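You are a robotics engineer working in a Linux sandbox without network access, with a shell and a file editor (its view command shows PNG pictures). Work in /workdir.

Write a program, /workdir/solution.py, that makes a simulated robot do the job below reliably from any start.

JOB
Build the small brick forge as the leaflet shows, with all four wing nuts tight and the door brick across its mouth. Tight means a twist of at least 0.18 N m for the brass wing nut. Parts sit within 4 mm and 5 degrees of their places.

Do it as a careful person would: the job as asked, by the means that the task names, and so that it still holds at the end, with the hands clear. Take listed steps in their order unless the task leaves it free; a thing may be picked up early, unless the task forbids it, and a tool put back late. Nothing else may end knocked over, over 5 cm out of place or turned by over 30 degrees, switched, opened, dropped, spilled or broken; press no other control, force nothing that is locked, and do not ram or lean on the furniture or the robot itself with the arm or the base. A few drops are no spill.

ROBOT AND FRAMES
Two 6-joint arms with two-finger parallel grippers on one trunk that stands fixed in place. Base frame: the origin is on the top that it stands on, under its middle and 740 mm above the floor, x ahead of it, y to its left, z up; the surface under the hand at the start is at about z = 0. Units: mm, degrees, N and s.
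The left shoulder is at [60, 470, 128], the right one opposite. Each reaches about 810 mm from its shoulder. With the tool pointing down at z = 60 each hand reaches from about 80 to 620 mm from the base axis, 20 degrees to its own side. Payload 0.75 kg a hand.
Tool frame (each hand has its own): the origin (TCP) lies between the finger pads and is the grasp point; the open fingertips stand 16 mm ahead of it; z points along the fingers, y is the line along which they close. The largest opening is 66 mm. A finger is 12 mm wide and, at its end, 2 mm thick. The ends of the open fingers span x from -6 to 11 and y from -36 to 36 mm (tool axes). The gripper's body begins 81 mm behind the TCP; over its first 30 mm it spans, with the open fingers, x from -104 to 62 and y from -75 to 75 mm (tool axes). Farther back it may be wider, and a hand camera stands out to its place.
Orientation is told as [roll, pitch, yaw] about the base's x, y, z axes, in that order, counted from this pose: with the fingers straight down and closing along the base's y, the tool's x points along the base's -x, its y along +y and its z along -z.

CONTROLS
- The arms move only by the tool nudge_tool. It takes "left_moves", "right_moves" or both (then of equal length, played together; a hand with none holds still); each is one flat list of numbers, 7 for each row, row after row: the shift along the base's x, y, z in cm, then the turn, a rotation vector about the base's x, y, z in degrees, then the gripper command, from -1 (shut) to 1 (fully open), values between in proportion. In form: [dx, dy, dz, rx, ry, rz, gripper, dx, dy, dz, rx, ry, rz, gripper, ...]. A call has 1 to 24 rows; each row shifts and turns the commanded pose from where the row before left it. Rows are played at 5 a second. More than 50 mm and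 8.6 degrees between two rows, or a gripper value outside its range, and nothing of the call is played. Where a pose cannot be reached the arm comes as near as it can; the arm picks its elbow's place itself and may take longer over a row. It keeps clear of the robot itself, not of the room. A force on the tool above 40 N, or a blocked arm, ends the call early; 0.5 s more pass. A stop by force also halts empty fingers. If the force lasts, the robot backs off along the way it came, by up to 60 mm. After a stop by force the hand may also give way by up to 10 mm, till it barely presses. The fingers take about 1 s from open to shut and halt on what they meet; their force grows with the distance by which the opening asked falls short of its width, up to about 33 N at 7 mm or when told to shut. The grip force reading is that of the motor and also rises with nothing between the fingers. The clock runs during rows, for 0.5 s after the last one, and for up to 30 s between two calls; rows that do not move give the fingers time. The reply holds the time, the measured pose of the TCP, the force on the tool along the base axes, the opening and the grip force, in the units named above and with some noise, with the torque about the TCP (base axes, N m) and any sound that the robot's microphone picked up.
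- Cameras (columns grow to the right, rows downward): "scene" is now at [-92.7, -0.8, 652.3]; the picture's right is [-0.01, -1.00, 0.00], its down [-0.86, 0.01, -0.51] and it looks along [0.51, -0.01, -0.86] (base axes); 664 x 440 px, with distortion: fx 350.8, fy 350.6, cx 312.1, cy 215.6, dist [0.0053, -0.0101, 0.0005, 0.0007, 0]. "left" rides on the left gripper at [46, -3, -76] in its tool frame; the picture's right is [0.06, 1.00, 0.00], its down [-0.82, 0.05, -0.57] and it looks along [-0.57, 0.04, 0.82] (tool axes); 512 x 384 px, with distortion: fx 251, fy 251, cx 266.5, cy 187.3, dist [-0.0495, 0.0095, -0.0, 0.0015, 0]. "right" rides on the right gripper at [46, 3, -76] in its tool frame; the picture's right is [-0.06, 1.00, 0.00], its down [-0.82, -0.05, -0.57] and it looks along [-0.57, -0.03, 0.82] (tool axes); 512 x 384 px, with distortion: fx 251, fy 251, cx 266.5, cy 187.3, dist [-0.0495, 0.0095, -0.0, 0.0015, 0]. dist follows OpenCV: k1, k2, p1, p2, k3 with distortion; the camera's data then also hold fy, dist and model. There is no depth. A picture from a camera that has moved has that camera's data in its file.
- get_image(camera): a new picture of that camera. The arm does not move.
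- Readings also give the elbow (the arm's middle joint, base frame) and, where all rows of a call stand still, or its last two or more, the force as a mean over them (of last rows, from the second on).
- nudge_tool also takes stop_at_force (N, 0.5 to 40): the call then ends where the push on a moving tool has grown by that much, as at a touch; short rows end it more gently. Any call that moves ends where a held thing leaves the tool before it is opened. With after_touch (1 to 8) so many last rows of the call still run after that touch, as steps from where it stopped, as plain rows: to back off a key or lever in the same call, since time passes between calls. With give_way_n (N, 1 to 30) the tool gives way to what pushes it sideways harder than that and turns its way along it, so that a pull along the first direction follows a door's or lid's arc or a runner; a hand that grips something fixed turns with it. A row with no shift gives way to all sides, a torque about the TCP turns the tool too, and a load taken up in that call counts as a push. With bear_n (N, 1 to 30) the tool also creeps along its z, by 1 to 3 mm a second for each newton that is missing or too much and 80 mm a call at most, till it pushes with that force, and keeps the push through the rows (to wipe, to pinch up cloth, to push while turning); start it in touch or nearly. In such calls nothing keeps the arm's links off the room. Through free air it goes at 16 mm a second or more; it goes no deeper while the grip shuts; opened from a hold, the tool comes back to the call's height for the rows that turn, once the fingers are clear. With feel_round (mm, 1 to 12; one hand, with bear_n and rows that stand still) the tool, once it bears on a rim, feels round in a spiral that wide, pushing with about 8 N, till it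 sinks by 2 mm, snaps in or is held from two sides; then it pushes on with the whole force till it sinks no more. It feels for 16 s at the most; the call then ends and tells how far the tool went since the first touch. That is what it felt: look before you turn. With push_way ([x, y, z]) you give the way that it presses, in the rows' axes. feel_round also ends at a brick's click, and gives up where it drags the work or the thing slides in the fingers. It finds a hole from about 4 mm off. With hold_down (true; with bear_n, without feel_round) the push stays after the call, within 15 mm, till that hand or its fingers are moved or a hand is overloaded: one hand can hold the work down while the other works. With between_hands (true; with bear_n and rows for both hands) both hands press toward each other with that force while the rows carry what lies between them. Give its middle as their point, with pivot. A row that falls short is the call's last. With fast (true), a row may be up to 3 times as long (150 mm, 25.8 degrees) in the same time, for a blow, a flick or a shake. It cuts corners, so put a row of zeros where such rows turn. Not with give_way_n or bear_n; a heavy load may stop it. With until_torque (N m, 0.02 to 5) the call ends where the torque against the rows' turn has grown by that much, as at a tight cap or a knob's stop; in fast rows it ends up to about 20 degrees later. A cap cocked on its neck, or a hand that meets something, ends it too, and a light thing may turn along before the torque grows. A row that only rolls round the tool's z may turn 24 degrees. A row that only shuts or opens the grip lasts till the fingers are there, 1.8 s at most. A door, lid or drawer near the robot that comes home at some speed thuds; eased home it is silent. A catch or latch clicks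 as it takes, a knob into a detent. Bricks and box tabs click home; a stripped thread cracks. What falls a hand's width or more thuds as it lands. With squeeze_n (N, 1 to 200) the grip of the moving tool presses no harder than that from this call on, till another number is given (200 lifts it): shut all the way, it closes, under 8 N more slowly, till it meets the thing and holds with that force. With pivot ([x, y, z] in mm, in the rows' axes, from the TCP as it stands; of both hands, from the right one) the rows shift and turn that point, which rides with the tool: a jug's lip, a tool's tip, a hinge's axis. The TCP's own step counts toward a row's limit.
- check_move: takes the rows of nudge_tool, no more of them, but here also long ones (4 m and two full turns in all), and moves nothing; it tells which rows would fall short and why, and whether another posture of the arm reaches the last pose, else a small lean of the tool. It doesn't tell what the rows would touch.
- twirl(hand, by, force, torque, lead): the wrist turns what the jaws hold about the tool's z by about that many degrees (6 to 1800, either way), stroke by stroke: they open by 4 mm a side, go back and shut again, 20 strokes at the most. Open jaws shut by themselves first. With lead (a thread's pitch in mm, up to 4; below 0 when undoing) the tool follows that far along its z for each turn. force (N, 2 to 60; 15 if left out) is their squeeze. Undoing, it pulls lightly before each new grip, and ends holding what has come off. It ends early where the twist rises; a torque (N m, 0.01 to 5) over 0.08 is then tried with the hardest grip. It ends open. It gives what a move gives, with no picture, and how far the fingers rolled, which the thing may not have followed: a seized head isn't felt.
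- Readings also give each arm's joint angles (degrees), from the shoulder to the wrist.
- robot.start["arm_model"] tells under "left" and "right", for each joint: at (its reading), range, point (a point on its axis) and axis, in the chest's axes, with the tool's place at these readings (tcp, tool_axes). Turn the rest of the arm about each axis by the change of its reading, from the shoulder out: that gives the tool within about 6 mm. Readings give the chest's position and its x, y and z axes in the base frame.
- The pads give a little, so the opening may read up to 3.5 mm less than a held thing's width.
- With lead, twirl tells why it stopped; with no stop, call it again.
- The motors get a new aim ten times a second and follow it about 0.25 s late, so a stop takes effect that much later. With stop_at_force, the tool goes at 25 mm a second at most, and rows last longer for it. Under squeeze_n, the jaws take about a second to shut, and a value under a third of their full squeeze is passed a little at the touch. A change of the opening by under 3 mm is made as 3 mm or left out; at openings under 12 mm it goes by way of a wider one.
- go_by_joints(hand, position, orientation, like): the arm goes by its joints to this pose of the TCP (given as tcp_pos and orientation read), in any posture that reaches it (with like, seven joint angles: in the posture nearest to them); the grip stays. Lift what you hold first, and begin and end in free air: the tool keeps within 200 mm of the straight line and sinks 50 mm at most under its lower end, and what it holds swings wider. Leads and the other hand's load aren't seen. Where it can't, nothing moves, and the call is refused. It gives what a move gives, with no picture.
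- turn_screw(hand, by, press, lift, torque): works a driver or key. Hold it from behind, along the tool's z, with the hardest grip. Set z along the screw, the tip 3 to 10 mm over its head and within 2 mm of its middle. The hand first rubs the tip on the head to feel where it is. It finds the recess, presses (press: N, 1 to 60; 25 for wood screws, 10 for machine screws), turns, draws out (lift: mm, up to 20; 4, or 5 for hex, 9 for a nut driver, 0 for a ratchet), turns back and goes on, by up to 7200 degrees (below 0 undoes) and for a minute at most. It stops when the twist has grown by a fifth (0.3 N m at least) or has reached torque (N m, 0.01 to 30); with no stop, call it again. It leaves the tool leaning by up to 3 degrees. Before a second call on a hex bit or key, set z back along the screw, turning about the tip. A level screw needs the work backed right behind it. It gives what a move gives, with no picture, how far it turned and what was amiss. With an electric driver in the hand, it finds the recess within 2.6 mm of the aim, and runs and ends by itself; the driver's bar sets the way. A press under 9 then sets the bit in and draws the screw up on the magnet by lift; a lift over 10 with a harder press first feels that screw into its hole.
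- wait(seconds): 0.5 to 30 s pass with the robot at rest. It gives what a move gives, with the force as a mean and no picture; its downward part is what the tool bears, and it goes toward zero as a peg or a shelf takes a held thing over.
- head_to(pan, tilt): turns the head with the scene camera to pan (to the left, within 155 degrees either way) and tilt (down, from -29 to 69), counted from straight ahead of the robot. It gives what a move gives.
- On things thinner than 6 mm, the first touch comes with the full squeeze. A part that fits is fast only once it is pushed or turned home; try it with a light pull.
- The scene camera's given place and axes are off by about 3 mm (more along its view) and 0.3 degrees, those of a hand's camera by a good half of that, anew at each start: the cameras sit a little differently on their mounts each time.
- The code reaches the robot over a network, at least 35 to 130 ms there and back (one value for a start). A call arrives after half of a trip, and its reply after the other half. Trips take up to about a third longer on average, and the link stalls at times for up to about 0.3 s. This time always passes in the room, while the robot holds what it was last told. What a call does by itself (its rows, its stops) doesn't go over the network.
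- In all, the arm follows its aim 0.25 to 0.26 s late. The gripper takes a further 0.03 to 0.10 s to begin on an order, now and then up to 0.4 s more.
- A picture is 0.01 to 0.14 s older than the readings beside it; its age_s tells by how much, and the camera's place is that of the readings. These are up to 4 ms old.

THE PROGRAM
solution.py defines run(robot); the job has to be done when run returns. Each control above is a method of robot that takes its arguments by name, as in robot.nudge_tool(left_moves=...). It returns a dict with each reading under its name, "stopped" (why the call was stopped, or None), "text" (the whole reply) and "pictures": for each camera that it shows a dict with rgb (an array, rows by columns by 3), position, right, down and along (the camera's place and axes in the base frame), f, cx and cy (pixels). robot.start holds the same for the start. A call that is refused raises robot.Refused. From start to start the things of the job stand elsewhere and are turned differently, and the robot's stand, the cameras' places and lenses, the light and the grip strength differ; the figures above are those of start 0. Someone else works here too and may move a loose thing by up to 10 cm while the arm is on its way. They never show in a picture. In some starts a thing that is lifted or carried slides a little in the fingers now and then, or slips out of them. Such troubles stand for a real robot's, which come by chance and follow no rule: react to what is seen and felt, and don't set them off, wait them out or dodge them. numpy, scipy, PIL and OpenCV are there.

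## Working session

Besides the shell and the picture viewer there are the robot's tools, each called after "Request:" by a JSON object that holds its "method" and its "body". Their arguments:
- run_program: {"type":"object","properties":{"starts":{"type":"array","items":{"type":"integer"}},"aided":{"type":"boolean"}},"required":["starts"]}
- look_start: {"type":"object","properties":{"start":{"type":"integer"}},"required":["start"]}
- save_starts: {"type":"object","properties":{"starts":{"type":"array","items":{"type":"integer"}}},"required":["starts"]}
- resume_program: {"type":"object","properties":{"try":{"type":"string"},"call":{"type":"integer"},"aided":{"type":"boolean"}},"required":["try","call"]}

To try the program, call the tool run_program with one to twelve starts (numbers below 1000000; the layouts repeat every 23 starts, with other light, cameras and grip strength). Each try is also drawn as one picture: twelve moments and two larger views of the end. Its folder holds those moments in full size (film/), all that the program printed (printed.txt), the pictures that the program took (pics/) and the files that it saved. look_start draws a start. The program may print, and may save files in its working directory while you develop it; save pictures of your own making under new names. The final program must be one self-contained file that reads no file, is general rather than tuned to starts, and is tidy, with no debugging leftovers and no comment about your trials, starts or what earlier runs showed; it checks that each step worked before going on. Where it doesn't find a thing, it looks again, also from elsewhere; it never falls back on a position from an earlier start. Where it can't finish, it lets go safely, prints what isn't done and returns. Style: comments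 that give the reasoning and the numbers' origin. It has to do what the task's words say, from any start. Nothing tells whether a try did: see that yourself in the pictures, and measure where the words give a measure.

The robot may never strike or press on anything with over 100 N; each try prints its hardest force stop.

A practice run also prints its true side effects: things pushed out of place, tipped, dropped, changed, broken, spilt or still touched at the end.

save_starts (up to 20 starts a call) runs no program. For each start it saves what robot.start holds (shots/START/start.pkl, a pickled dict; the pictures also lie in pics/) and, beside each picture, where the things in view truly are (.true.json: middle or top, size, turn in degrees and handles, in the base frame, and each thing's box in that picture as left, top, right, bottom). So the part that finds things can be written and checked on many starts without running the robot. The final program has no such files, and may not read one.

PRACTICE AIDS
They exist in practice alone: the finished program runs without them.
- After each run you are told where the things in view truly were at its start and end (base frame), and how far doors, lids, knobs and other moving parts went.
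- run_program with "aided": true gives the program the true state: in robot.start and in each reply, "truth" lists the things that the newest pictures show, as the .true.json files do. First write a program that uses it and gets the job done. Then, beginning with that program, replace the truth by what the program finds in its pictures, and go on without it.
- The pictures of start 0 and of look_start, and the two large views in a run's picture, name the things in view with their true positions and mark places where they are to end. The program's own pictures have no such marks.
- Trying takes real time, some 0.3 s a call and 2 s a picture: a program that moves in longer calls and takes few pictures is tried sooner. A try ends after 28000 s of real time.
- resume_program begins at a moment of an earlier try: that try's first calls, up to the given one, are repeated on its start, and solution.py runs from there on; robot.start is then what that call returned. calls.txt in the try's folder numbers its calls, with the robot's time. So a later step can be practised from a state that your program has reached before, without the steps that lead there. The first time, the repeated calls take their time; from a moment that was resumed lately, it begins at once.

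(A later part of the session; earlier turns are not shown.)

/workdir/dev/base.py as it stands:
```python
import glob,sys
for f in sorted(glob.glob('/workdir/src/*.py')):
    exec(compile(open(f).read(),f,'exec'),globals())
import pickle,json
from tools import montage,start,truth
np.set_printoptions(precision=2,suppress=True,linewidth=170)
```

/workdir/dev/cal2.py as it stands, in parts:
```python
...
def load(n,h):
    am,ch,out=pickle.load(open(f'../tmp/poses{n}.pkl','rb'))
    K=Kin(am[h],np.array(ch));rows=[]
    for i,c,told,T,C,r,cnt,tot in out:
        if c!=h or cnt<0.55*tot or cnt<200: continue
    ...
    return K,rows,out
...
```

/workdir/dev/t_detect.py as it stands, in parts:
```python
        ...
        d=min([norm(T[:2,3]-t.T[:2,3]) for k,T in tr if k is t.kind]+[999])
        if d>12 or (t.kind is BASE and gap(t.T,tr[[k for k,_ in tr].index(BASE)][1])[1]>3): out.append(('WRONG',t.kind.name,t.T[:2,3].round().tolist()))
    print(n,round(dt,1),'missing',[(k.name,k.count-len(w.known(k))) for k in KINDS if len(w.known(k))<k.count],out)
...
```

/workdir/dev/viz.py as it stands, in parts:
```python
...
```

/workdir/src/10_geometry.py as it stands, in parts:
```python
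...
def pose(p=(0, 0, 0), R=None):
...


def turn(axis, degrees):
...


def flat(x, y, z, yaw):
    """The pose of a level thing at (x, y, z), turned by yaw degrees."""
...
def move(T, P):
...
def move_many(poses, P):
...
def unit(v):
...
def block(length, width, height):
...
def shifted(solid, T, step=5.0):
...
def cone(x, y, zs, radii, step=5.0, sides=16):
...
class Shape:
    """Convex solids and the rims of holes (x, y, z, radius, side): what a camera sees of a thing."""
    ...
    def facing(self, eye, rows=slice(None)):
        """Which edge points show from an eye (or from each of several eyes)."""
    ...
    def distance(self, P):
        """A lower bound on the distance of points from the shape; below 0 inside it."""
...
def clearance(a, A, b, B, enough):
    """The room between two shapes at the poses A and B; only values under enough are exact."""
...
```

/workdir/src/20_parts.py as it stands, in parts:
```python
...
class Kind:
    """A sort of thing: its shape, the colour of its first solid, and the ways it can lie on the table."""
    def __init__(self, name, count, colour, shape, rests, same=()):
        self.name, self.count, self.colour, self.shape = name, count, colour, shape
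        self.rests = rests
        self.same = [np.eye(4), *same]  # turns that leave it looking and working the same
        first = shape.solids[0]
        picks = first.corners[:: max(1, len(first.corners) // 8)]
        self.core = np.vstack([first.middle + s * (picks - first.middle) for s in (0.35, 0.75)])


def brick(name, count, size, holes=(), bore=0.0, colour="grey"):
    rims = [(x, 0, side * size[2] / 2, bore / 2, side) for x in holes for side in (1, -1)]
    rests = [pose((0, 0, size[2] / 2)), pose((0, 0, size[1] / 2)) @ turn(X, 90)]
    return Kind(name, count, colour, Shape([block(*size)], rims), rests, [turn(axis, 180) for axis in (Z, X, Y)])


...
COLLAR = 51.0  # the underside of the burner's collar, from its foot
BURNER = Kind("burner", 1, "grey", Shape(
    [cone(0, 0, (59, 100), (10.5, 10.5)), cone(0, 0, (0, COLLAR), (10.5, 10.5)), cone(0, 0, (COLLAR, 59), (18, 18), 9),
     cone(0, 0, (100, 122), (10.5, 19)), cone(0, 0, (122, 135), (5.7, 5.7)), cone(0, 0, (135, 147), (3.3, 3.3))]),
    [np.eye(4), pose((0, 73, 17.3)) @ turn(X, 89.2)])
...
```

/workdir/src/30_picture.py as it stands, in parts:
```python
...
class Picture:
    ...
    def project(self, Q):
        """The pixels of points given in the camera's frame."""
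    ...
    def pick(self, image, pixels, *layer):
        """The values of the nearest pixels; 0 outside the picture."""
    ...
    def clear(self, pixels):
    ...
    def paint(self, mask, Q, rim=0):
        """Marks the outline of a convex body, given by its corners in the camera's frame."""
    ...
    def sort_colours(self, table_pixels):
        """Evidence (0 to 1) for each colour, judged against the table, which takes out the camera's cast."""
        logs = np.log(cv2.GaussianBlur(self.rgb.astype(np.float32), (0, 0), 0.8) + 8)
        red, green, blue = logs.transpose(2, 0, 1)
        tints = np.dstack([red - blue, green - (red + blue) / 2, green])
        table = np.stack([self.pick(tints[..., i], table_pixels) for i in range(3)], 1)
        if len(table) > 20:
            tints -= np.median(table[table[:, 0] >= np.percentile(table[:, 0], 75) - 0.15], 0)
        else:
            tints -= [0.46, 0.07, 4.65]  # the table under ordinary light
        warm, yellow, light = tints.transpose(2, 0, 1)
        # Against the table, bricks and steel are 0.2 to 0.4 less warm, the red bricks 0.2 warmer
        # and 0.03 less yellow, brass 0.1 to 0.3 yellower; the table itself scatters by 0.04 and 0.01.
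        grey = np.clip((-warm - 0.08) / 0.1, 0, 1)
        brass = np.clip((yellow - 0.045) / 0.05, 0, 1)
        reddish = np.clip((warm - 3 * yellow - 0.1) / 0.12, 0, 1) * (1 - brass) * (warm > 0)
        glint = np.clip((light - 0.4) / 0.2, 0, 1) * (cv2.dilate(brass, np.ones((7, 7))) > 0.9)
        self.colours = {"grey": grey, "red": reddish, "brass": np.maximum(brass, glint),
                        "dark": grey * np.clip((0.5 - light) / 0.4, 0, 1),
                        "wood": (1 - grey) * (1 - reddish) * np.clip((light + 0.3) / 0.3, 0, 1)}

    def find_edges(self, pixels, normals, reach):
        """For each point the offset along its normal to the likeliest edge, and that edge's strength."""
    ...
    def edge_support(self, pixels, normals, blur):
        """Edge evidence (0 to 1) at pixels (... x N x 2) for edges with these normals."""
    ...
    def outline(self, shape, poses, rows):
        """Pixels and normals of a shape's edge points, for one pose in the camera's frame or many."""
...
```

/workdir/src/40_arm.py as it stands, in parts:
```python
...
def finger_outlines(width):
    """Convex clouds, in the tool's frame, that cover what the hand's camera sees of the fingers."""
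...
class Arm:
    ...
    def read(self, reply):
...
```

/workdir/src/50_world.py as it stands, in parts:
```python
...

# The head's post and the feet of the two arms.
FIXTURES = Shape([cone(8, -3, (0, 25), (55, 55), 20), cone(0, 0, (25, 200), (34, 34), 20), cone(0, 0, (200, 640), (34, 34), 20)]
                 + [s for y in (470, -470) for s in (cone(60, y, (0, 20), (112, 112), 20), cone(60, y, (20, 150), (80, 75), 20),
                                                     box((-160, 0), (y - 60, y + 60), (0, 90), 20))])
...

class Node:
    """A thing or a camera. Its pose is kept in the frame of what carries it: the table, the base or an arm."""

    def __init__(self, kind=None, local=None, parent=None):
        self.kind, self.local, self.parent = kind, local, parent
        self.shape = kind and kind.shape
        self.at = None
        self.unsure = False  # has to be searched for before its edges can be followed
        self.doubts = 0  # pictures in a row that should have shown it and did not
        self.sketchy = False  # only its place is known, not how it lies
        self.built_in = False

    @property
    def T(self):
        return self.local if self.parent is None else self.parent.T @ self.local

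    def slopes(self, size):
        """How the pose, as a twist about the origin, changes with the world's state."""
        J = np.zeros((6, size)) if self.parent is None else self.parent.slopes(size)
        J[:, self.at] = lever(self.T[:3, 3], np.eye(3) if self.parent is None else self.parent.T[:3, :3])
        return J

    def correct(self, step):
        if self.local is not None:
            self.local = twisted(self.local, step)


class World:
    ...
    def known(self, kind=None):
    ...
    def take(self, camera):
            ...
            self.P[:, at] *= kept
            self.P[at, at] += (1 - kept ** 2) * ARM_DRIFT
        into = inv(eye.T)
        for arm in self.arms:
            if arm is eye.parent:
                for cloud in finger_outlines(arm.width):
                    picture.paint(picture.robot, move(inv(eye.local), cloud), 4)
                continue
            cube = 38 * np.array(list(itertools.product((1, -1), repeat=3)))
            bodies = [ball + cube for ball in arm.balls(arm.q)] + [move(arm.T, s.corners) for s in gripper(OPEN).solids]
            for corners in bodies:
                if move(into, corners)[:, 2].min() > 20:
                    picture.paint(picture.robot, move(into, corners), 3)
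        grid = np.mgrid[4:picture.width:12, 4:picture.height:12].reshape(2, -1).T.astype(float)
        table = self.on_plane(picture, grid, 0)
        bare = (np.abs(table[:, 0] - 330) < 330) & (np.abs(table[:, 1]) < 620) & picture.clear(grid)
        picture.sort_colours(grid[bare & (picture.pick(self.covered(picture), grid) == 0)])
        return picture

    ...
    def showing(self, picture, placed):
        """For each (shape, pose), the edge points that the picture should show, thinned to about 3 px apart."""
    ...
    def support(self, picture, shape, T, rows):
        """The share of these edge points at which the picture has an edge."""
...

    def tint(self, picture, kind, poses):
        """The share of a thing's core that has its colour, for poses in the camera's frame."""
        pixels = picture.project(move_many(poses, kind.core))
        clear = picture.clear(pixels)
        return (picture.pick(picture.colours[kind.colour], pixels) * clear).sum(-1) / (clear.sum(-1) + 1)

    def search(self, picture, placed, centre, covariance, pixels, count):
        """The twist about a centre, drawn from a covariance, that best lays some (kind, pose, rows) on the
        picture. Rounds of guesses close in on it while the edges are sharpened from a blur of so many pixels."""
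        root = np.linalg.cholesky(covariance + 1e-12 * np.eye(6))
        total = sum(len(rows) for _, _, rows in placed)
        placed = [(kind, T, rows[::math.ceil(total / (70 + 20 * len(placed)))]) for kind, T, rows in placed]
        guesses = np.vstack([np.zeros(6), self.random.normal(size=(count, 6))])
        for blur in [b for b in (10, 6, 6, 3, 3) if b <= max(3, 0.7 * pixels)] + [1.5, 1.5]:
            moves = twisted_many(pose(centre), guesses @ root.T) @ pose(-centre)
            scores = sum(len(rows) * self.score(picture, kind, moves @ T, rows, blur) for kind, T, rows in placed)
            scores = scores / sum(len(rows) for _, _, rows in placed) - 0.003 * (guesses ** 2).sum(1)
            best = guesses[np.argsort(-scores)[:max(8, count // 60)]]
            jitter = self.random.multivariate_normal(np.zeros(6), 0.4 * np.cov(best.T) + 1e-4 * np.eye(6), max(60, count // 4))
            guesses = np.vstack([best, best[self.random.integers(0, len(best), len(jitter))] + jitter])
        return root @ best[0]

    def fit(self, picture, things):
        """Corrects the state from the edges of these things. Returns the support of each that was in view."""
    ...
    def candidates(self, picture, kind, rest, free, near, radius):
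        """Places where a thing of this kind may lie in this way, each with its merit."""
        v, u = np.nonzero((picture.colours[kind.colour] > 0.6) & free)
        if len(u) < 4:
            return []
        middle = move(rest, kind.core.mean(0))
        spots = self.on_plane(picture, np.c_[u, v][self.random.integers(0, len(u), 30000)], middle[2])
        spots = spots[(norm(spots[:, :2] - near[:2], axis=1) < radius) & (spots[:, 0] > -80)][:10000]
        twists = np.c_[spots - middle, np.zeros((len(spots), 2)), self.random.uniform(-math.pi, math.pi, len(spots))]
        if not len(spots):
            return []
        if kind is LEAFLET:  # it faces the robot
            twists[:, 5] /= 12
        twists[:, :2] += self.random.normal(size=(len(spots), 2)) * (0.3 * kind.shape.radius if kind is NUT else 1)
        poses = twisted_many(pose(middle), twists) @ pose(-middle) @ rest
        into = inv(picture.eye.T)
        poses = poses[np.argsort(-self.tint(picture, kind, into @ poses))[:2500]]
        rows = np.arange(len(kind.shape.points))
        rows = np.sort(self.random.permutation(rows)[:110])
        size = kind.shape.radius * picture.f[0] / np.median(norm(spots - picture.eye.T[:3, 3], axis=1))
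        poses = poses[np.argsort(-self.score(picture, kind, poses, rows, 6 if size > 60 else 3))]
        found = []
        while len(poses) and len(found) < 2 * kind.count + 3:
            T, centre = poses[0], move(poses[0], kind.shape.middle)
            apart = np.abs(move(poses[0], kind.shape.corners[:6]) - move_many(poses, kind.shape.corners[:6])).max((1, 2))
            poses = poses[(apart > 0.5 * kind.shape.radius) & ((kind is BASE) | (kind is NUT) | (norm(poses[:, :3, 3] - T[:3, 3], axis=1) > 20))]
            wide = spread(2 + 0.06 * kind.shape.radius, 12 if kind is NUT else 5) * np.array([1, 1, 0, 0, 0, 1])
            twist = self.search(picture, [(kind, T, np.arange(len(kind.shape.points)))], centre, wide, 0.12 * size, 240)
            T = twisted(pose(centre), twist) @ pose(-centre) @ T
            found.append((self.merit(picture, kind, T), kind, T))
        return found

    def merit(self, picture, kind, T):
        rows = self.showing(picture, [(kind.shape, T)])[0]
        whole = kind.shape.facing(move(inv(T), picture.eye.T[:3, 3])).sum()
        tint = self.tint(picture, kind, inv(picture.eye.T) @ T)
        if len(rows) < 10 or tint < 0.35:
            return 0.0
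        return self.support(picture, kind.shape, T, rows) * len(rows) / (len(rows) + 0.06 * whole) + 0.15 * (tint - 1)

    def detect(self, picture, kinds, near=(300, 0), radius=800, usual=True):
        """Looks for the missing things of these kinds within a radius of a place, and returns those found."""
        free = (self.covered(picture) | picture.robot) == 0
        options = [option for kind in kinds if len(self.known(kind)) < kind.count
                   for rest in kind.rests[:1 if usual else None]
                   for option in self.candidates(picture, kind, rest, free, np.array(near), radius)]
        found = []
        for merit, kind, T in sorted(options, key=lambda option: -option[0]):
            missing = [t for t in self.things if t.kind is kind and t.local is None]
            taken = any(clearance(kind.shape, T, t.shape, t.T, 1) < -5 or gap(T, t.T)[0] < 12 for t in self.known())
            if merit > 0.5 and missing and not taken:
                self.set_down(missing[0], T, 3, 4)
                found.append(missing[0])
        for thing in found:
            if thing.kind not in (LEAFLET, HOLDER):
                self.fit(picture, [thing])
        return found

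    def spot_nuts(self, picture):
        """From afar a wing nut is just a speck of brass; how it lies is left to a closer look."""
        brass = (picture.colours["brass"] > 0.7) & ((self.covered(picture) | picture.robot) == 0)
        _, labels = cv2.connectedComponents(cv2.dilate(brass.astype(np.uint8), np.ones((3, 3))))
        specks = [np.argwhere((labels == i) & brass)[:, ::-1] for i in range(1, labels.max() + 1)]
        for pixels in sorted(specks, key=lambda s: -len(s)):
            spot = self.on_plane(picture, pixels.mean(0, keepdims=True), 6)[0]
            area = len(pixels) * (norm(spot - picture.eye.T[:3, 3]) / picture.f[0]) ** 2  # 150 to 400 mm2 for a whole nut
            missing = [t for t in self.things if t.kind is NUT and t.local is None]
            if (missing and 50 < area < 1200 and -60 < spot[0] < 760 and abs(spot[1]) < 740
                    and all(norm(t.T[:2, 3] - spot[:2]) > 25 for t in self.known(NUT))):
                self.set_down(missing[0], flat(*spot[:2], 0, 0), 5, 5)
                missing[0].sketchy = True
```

View /workdir/tmp/a.png

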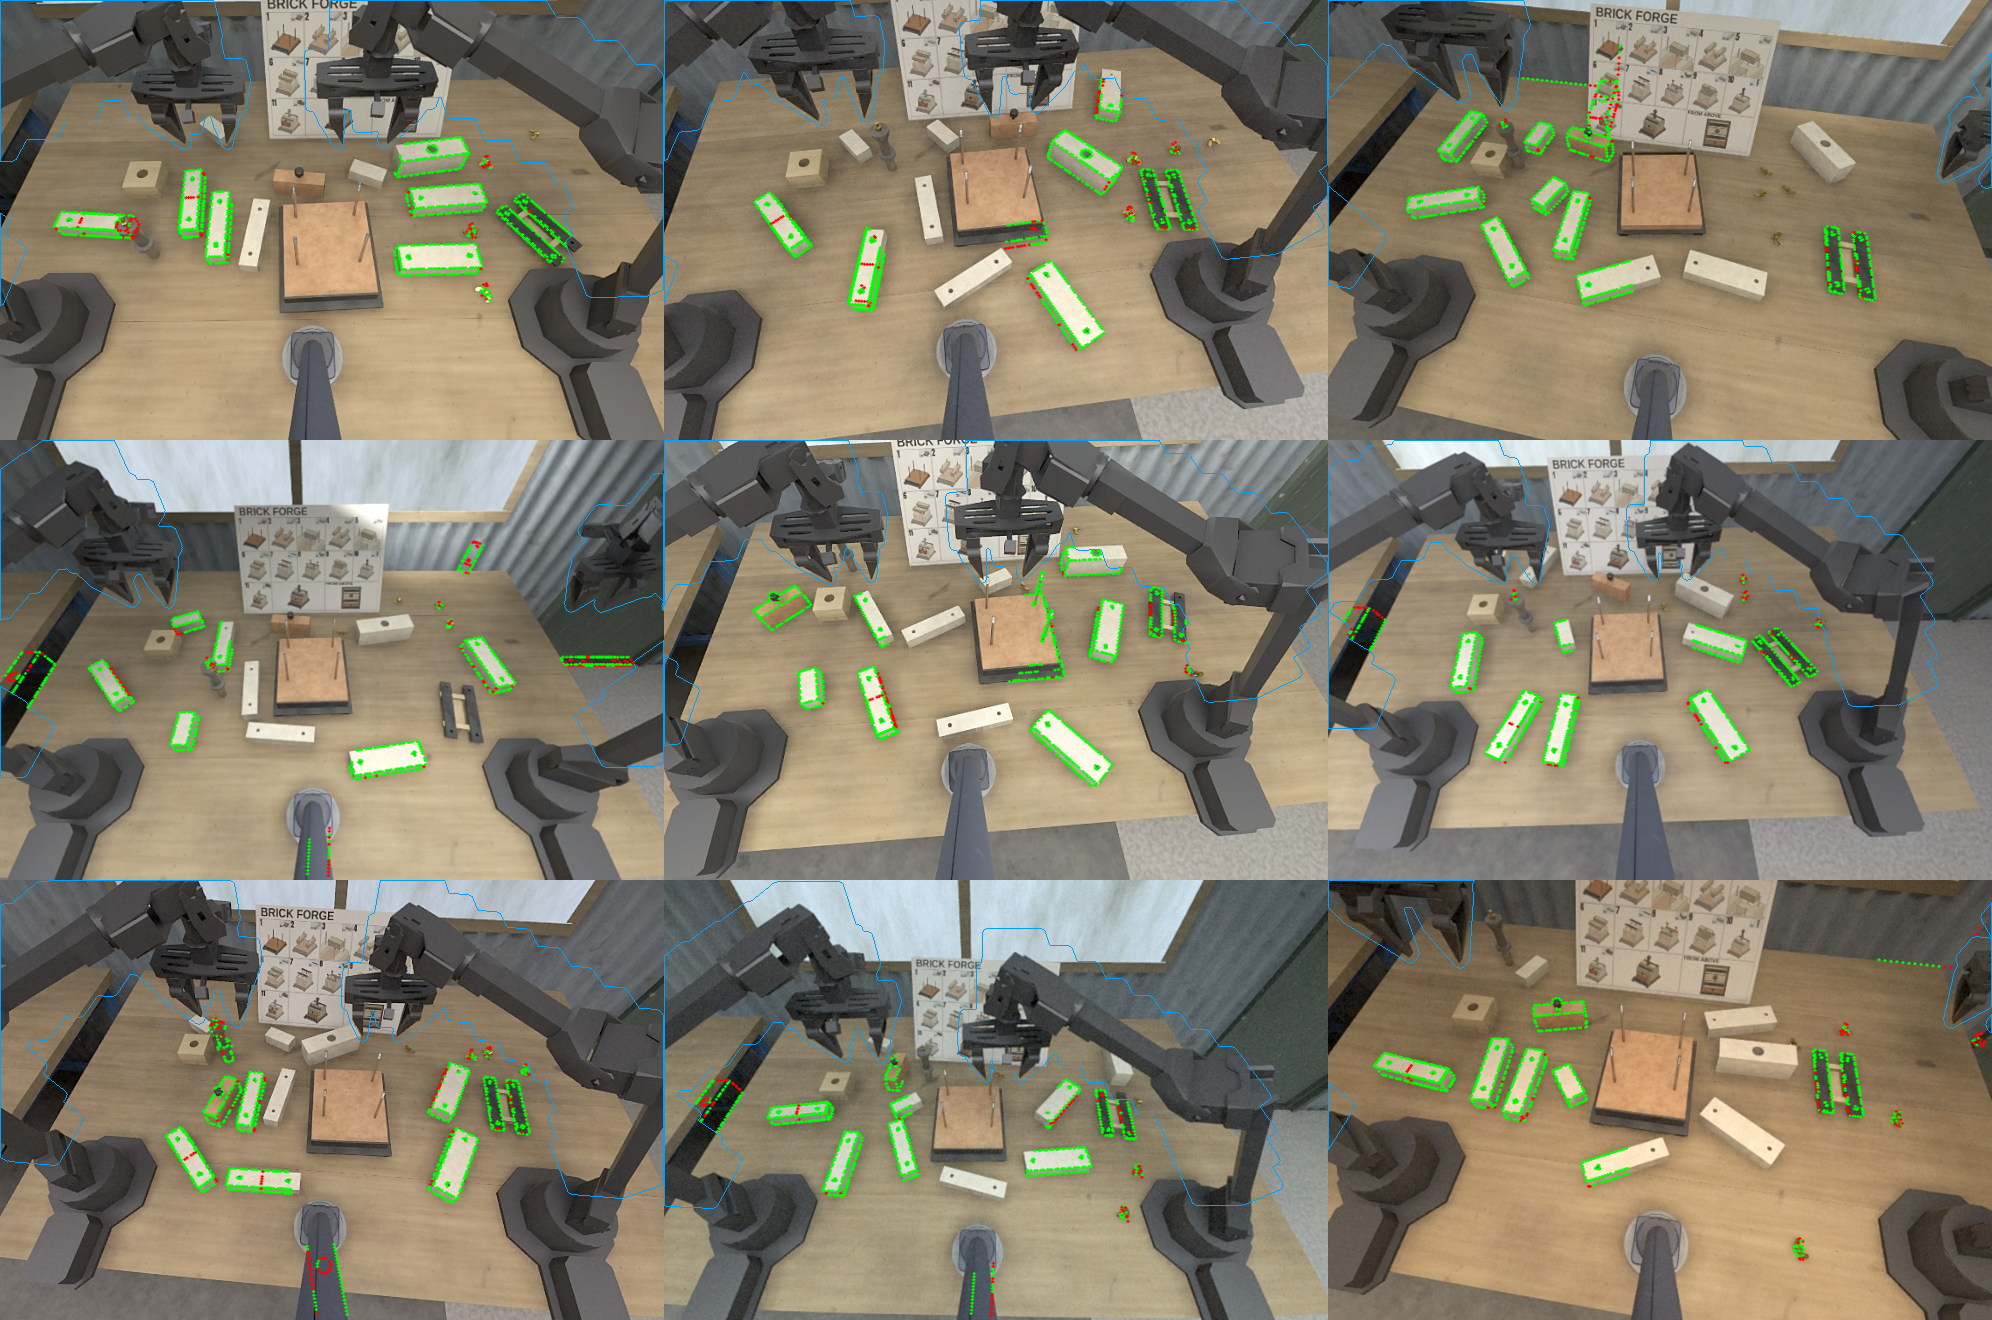

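```bash
cd /workdir && python3 - <<'EOF'
s=open('src/50_world.py').read()
s=s.replace('''# The head's post and the feet of the two arms.
FIXTURES = Shape([cone(8, -3, (0, 25), (55, 55), 20), cone(0, 0, (25, 200), (34, 34), 20), cone(0, 0, (200, 640), (34, 34), 20)]
''','''# The head's post, which leans back, and the feet of the two arms.
FIXTURES = Shape([cone(6, 0, (0, 20), (55, 55), 20), shifted(cone(5, 0, (10, 560), (30, 30)), turn(Y, -13), 20)]
''')
s=s.replace('''            cube = 38 * np.array(list(itertools.product((1, -1), repeat=3)))
            bodies = [ball + cube for''','''            hull = 44 * unit(np.array(list(itertools.product((1, 0, -1), repeat=3))))
            bodies = [ball + hull for''')
s=s.replace('''& (spots[:, 0] > -80)][:10000]''','''& on_table(spots)][:10000]''')
s=s.replace('''        bare = (np.abs(table[:, 0] - 330) < 330) & (np.abs(table[:, 1]) < 620) & picture.clear(grid)
''','''        bare = on_table(table) & picture.clear(grid)
''')
s=s.replace('''class Node:''','''def on_table(P):
    return (P[..., 0] > -60) & (P[..., 0] < 730) & (np.abs(P[..., 1]) < 690)


class Node:''')
s=s.replace('''            if (missing and 50 < area < 1200 and -60 < spot[0] < 760 and abs(spot[1]) < 740
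                    and all(''','''            if (missing and 50 < area < 1200 and on_table(spot)
                    and all(''')
s=s.replace('''            found.append((self.merit(picture, kind, T), kind, T))''','''            found.append((self.merit(picture, kind, T, free), kind, T))''')
a=s.index('    def merit(');b=s.index('    def detect(')
s=s[:a]+'''    def merit(self, picture, kind, T, free):
        """About 0.9 for a thing that is there and in full view, and under 0.5 for a chance fit."""
        rows = self.showing(picture, [(kind.shape, T)])[0]
        seen = inv(picture.eye.T) @ T
        bare = picture.pick(free, picture.project(move(seen, kind.core))).mean()
        if len(rows) < 12 or bare < 0.45 or not on_table(T[:3, 3]):
            return 0.0
        return self.support(picture, kind.shape, T, rows) + 0.3 * (self.tint(picture, kind, seen) - 1) + 0.3 * (bare - 1)

'''+s[b:]
s=s.replace('''            taken = any(clearance(kind.shape, T, t.shape, t.T, 1) < -5 or gap(T, t.T)[0] < 12 for t in self.known())
''','''            taken = any(t.shape.distance(move(inv(t.T) @ T, kind.core)).min() < -0.5 for t in self.known())
''')
open('src/50_world.py','w').write(s)
EOF
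cd dev && (python3 t_detect.py $(seq 9 22) > ../tmp/o1.txt & sleep 20; python3 t_detect.py 0 1 2 3 4 5 6 7 8; wait; cat ../tmp/o1.txt;  python3 t_detect.py 0 2 3 4 5 8 >/dev/null)
```

```text
0 3.8 missing [('leaflet', 1), ('holder', 1), ('wing nut', 1)] [('WRONG', 'wall brick', [538.0, 13.0]), ('WRONG', 'short brick', [269.0, 434.0]), ('WRONG', 'burner', [729.0, 36.0])]
1 4.0 missing [('leaflet', 1), ('holder', 1), ('burner', 1)] []
2 3.5 missing [('holder', 1)] []
3 3.8 missing [('holder', 1), ('wall brick', 1), ('burner', 1)] [('WRONG', 'short brick', [295.0, 511.0])]
4 3.7 missing [('leaflet', 1), ('holder', 1), ('wing nut', 1)] [('WRONG', 'burner', [612.0, 75.0])]
5 3.6 missing [('leaflet', 1), ('holder', 1)] [('WRONG', 'wall brick', [598.0, 113.0]), ('WRONG', 'wall brick', [663.0, 92.0]), ('WRONG', 'short brick', [47.0, 174.0]), ('WRONG', 'burner', [611.0, 156.0])]
6 3.5 missing [('holder', 1)] []
7 2.8 missing [('leaflet', 1), ('holder', 1), ('wall brick', 1), ('burner brick', 1)] [('WRONG', 'short brick', [200.0, 177.0]), ('WRONG', 'roof brick', [677.0, 183.0]), ('WRONG', 'burner', [615.0, 148.0])]
8 2.6 missing [('holder', 1), ('burner', 1)] []
9 3.1 missing [('holder', 1), ('burner', 1)] [('WRONG', 'wall brick', [353.0, 630.0]), ('WRONG', 'short brick', [568.0, 185.0])]
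10 2.8 missing [('holder', 1), ('burner', 1)] [('WRONG', 'wall brick', [711.0, -157.0]), ('WRONG', 'short brick', [307.0, 195.0])]
11 2.7 missing [('holder', 1)] [('WRONG', 'short brick', [638.0, 142.0]), ('WRONG', 'roof brick', [679.0, 189.0]), ('WRONG', 'burner', [629.0, 148.0])]
12 2.7 missing [('leaflet', 1), ('holder', 1)] [('WRONG', 'burner brick', [668.0, 90.0]), ('WRONG', 'burner', [661.0, 71.0])]
13 2.8 missing [('leaflet', 1), ('holder', 1), ('wing nut', 3)] [('WRONG', 'roof brick', [479.0, -237.0]), ('WRONG', 'burner brick', [653.0, 141.0])]
14 2.5 missing [('holder', 1), ('burner', 1)] [('WRONG', 'wall brick', [713.0, 55.0]), ('WRONG', 'short brick', [715.0, -43.0])]
15 2.7 missing [('leaflet', 1), ('holder', 1), ('wing nut', 3)] [('WRONG', 'short brick', [649.0, 128.0]), ('WRONG', 'strap', [567.0, 47.0]), ('WRONG', 'burner', [620.0, 100.0])]
16 2.8 missing [('leaflet', 1), ('holder', 1)] [('WRONG', 'strap', [618.0, -232.0]), ('WRONG', 'burner brick', [669.0, 94.0]), ('WRONG', 'burner', [705.0, 72.0])]
17 3.5 missing [('leaflet', 1), ('holder', 1)] [('WRONG', 'wall brick', [592.0, 22.0])]
18 3.4 missing [('leaflet', 1), ('holder', 1), ('wing nut', 1)] [('WRONG', 'short brick', [590.0, 77.0])]
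19 4.0 missing [('holder', 1), ('wing nut', 1), ('door brick', 1)] [('WRONG', 'burner', [687.0, -47.0])]
20 4.0 missing [('leaflet', 1), ('holder', 1), ('burner', 1), ('door brick', 1)] [('WRONG', 'wall brick', [690.0, 60.0])]
21 4.5 missing [('leaflet', 1), ('holder', 1), ('wing nut', 2), ('door brick', 1)] [('WRONG', 'short brick', [646.0, -57.0]), ('WRONG', 'burner', [729.0, -100.0])]
22 4.4 missing [('leaflet', 1), ('holder', 1), ('door brick', 1)] [('WRONG', 'short brick', [723.0, 112.0]), ('WRONG', 'burner', [693.0, 67.0])]
```

View /workdir/tmp/a.png

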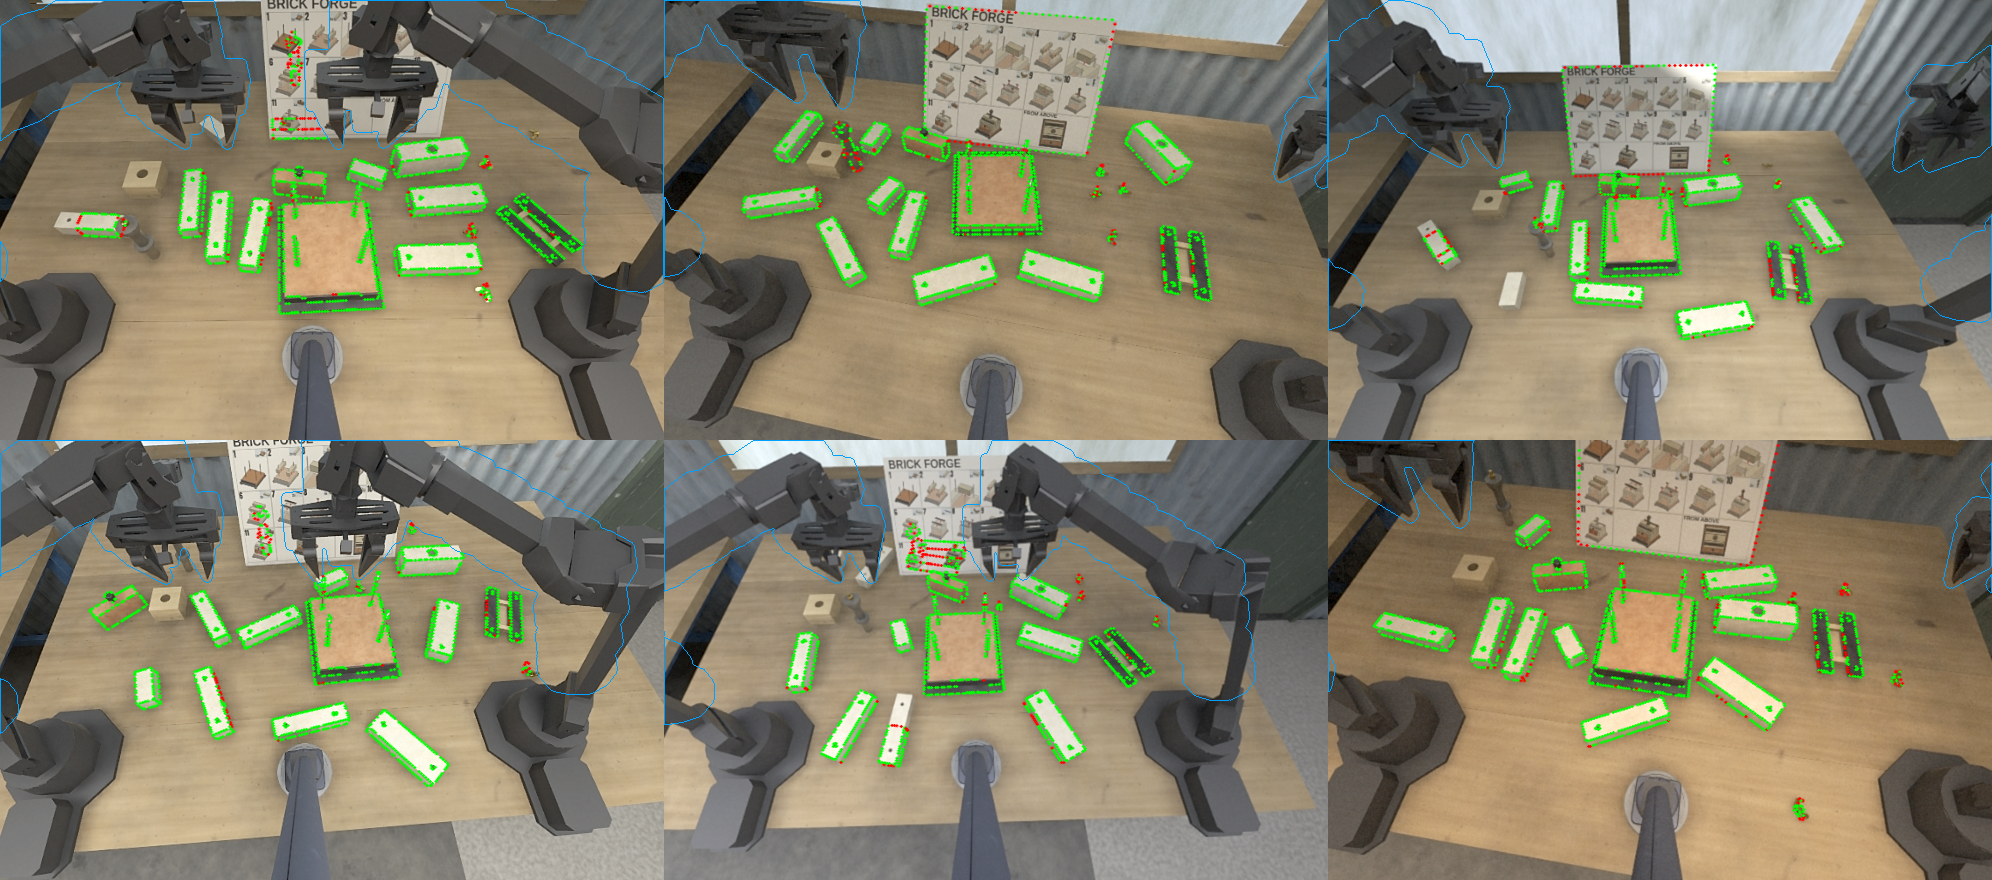

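```bash
cd /workdir && python3 - <<'EOF'
s=open('src/20_parts.py').read()
s=s.replace('''for s in (0.35, 0.75)])
''','''for s in (0.35, 0.75)])
        self.beyond = np.zeros((0, 3))  # points just past its ends, where its colour must have stopped
''')
s=s.replace('''    return Kind(name, count, colour, Shape([block(*size)], rims), rests, [turn(axis, 180) for axis in (Z, X, Y)])
''','''    kind = Kind(name, count, colour, Shape([block(*size)], rims), rests, [turn(axis, 180) for axis in (Z, X, Y)])
    kind.beyond = np.array([(side * (size[0] / 2 + 0.55 * size[2] + 5), y, 0) for side in (1, -1) for y in (-6, 6)])
    return kind
''')
s=s.replace('''BURNER = Kind("burner", 1, "grey", Shape(
    [cone(0, 0, (59, 100), (10.5, 10.5)), cone(0, 0, (0, COLLAR), (10.5, 10.5)), cone(0, 0, (COLLAR, 59), (18, 18), 9),
     cone(0, 0, (100, 122), (10.5, 19)), cone(0, 0, (122, 135), (5.7, 5.7)), cone(0, 0, (135, 147), (3.3, 3.3))]),''','''BURNER = Kind("burner", 1, "brass", Shape(
    [cone(0, 0, (124, 135), (5.7, 5.7)), cone(0, 0, (135, 147), (3.3, 3.3)), cone(0, 0, (0, COLLAR), (10.5, 10.5)),
     cone(0, 0, (COLLAR, 59), (18, 18), 9), cone(0, 0, (59, 100), (10.5, 10.5)), cone(0, 0, (100, 124), (10.5, 19))]),''')
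open('src/20_parts.py','w').write(s)
s=open('src/30_picture.py').read()
s=s.replace('''"wood": (1 - grey) * (1 - reddish) * np.clip((light + 0.3) / 0.3, 0, 1)}''','''"wood": np.clip((yellow - 0.005) / 0.02, 0, 1) * (1 - brass) * np.clip((light + 0.3) / 0.3, 0, 1)}''')
open('src/30_picture.py','w').write(s)
s=open('src/50_world.py').read()
a=s.index('    def tint(');b=s.index('    def search(')
s=s[:a]+'''    def tint(self, picture, kind, poses, alone=False):
        """The share of a thing's core that has its colour, for poses in the camera's frame.
        For a thing that lies alone, that colour counts against it where it runs on past the ends."""
        def share(points):
            pixels = picture.project(move_many(poses, points))
            clear = picture.clear(pixels)
            return (picture.pick(picture.colours[kind.colour], pixels) * clear).sum(-1) / (clear.sum(-1) + 0.5)
        return share(kind.core) - (0.8 * share(kind.beyond) if alone else 0)

'''+s[b:]
s=s.replace("poses = poses[np.argsort(-self.tint(picture, kind, into @ poses))[:2500]]","poses = poses[np.argsort(-self.tint(picture, kind, into @ poses, True))[:2500]]")
s=s.replace("self.random.integers(0, len(u), 30000)]","self.random.integers(0, len(u), min(30000, 30 * len(u)))]")
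s=s.replace('''        return self.support(picture, kind.shape, T, rows) + 0.3 * (self.tint(picture, kind, seen) - 1) + 0.3 * (bare - 1)
''','''        pixels, normals, _ = picture.outline(kind.shape, seen, rows)
        edges = (self.support(picture, kind.shape, T, rows) + (picture.edge_support(pixels, normals, 1.5) > 0.25).mean()) / 2
        return edges + 0.4 * (self.tint(picture, kind, seen, True) - 1) + 0.3 * (bare - 1)
''')
s=s.replace("            if merit > 0.5 and missing and not taken:\n","            if merit > 0.55 and missing and not taken:\n                missing[0].merit = merit\n")
open('src/50_world.py','w').write(s)
s=open('dev/t_detect.py').read()
s=s.replace("t.T[:2,3].round().tolist()))","t.T[:2,3].round().tolist(),round(t.merit,2)))").replace("out)\n    ims","out,'min',[(t.kind.name[:6],round(float(t.merit),2)) for t in w.known() if getattr(t,'merit',1)<0.7])\n    ims")
open('dev/t_detect.py','w').write(s)
EOF
cd dev && (python3 t_detect.py $(seq 9 22) > ../tmp/o1.txt &  python3 t_detect.py 0 1 2 3 4 5 6 7 8; wait; cat ../tmp/o1.txt) | sed "s/np.float64//g; s/[(),']//g"
```

```text
0 4.2 missing [leaflet 1 holder 1 wing nut 1] [WRONG short brick [616.0 50.0] 0.7] min [short  0.7]
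1 3.7 missing [leaflet 1] [] min [holder 0.57 wall b 0.68 door b 0.67]
2 3.2 missing [holder 1] [] min [burner 0.67]
3 2.9 missing [holder 1] [] min []
4 3.9 missing [leaflet 1 holder 1 wing nut 1 burner 1] [] min []
5 3.7 missing [leaflet 1 wall brick 1] [WRONG short brick [627.0 274.0] 0.64] min [holder 0.56 short  0.64]
6 3.0 missing [short brick 1] [WRONG burner [428.0 280.0] 0.78] min [leafle 0.6 holder 0.58]
7 3.3 missing [leaflet 1 holder 1 burner brick 1] [WRONG wall brick [378.0 -225.0] 0.64 WRONG short brick [199.0 177.0] 0.66 WRONG roof brick [721.0 141.0] 0.55 WRONG burner [385.0 -46.0] 0.56] min [wall b 0.64 short  0.66 roof b 0.55 burner 0.56]
8 4.3 missing [holder 1] [] min []
9 3.4 missing [holder 1 wall brick 1] [] min []
10 2.6 missing [holder 1] [] min [leafle 0.63 short  0.65 burner 0.69]
11 3.3 missing [holder 1] [] min [leafle 0.65]
12 3.8 missing [leaflet 1 holder 1 wing nut 1] [] min []
13 4.3 missing [leaflet 1 holder 1 wing nut 3 burner 1] [] min [short  0.67 burner 0.57]
14 3.5 missing [holder 1 door brick 1] [WRONG burner [517.0 509.0] 0.62] min [leafle 0.64 burner 0.62]
15 3.7 missing [leaflet 1 holder 1 short brick 1 strap 1 wing nut 3 burner 1] [] min []
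16 3.1 missing [leaflet 1 wing nut 1 burner brick 1] [WRONG short brick [666.0 87.0] 0.58 WRONG strap [553.0 -212.0] 0.59] min [holder 0.58 short  0.58 strap 0.59]
17 4.8 missing [leaflet 1] [] min [holder 0.57 burner 0.67]
18 2.2 missing [short brick 1 wing nut 1 burner 1] [] min [leafle 0.56 holder 0.56 door b 0.61]
19 2.4 missing [wing nut 1 burner 1 door brick 1] [] min [leafle 0.57 holder 0.58 short  0.67 burner 0.59]
20 3.2 missing [leaflet 1 holder 1 burner 1] [] min [burner 0.66 door b 0.58]
21 2.9 missing [wing nut 2 burner 1 door brick 1] [] min [leafle 0.63 holder 0.64]
22 2.9 missing [holder 1 wing nut 1] [] min [door b 0.64]
```

```bash
cd /workdir/dev && cat > hold.py <<'EOF'
from base import *
from scipy.optimize import least_squares
def run(n,mk,x0,T0,show=False):
    L=pickle.load(open(f'../runs/007_start{n}/log.pkl','rb'));out=pickle.load(open(f'../tmp/poses{n}.pkl','rb'))[2]
    V=[]
    for i,cam,told,T,C,r,cnt,tot in out:
        p=Picture(L[i][2]['pictures'][cam])
        if cam!='scene':
            M=inv(pose(r[cam+'_tcp_pos'],Rotation.from_euler('xyz',r[cam+'_orientation'],degrees=True).as_matrix()@np.diag([-1.,1,-1])))@told
            for c in finger_outlines(66): p.paint(p.robot,move(inv(M),c),8)
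        V.append((p,T))
    x=np.r_[T0,x0].astype(float)
    for reach in (12,10,8,6,5,4,3,3,2,2,2):
        obs=[];sh=mk(x[3:],None);To=flat(x[0],x[1],0,x[2])
        for p,T in V:
            rows=np.flatnonzero(sh.facing(move(inv(To),T[:3,3])));uv,nn,Q=p.outline(sh,inv(T)@To,rows);ok=p.clear(uv)&(Q[:,2]>50)
            if ok.sum()<5: continue
            o,st=p.find_edges(uv[ok],nn[ok],reach);obs.append((p,T,rows[ok],uv[ok]+o[:,None]*nn[ok],nn[ok],np.clip((st-.15)/.5,0,1)))
        def f(x):
            sh=mk(x[3:],None);To=flat(x[0],x[1],0,x[2])
            return np.concatenate([((p.outline(sh,inv(T)@To,rows)[0]-u)*nn).sum(1)*w for p,T,rows,u,nn,w in obs])
        x=least_squares(f,x,loss='cauchy',f_scale=reach/4,max_nfev=6).x
    print(n,x,np.median(np.abs(f(x))),len(obs))
def scaled(sh,S):
    import copy;s=copy.copy(sh);s.points=move(S,sh.points);return s
hs=HOLDER.shape;ls=Shape([box((0,3),(-212,212),(0,304),15)])
for n,T in ((3,(435,415,0)),(6,(437,368,0)),(23,(384,365,0))): run(n,lambda d,_:scaled(hs,np.diag([d[0]/60,d[1]/78,d[2]/40,1])),[60,78,40],T)
for n,T in ((3,(571,7,0)),(6,(546,6,0)),(23,(512,-111,0))): run(n,lambda d,_:scaled(ls,pose((0,0,d[3]))@turn(Y,d[2])@np.diag([1,d[0]/424,d[1]/304,1])),[424,304,32,0],T)
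EOF
python3 hold.py
```

```text
3 [425.66 415.83   0.03  70.42  70.29  44.55] 0.13486571834495498 24
6 [425.62 366.01   0.2   70.44  70.24  44.9 ] 0.16514255872207612 25
23 [375.62 365.95  -0.19  70.06  70.04  45.3 ] 0.10160044712245155 28
3 [566.91   2.28   0.7  421.42 300.5   30.41   5.85] 0.17312458325996796 32
6 [548.03   9.58  -2.23 421.33 301.23  30.19   5.71] 0.13442968892835053 37
23 [ 511.97 -110.3     0.1   420.78  300.28   29.85    6.07] 0.13273749421435801 33
```

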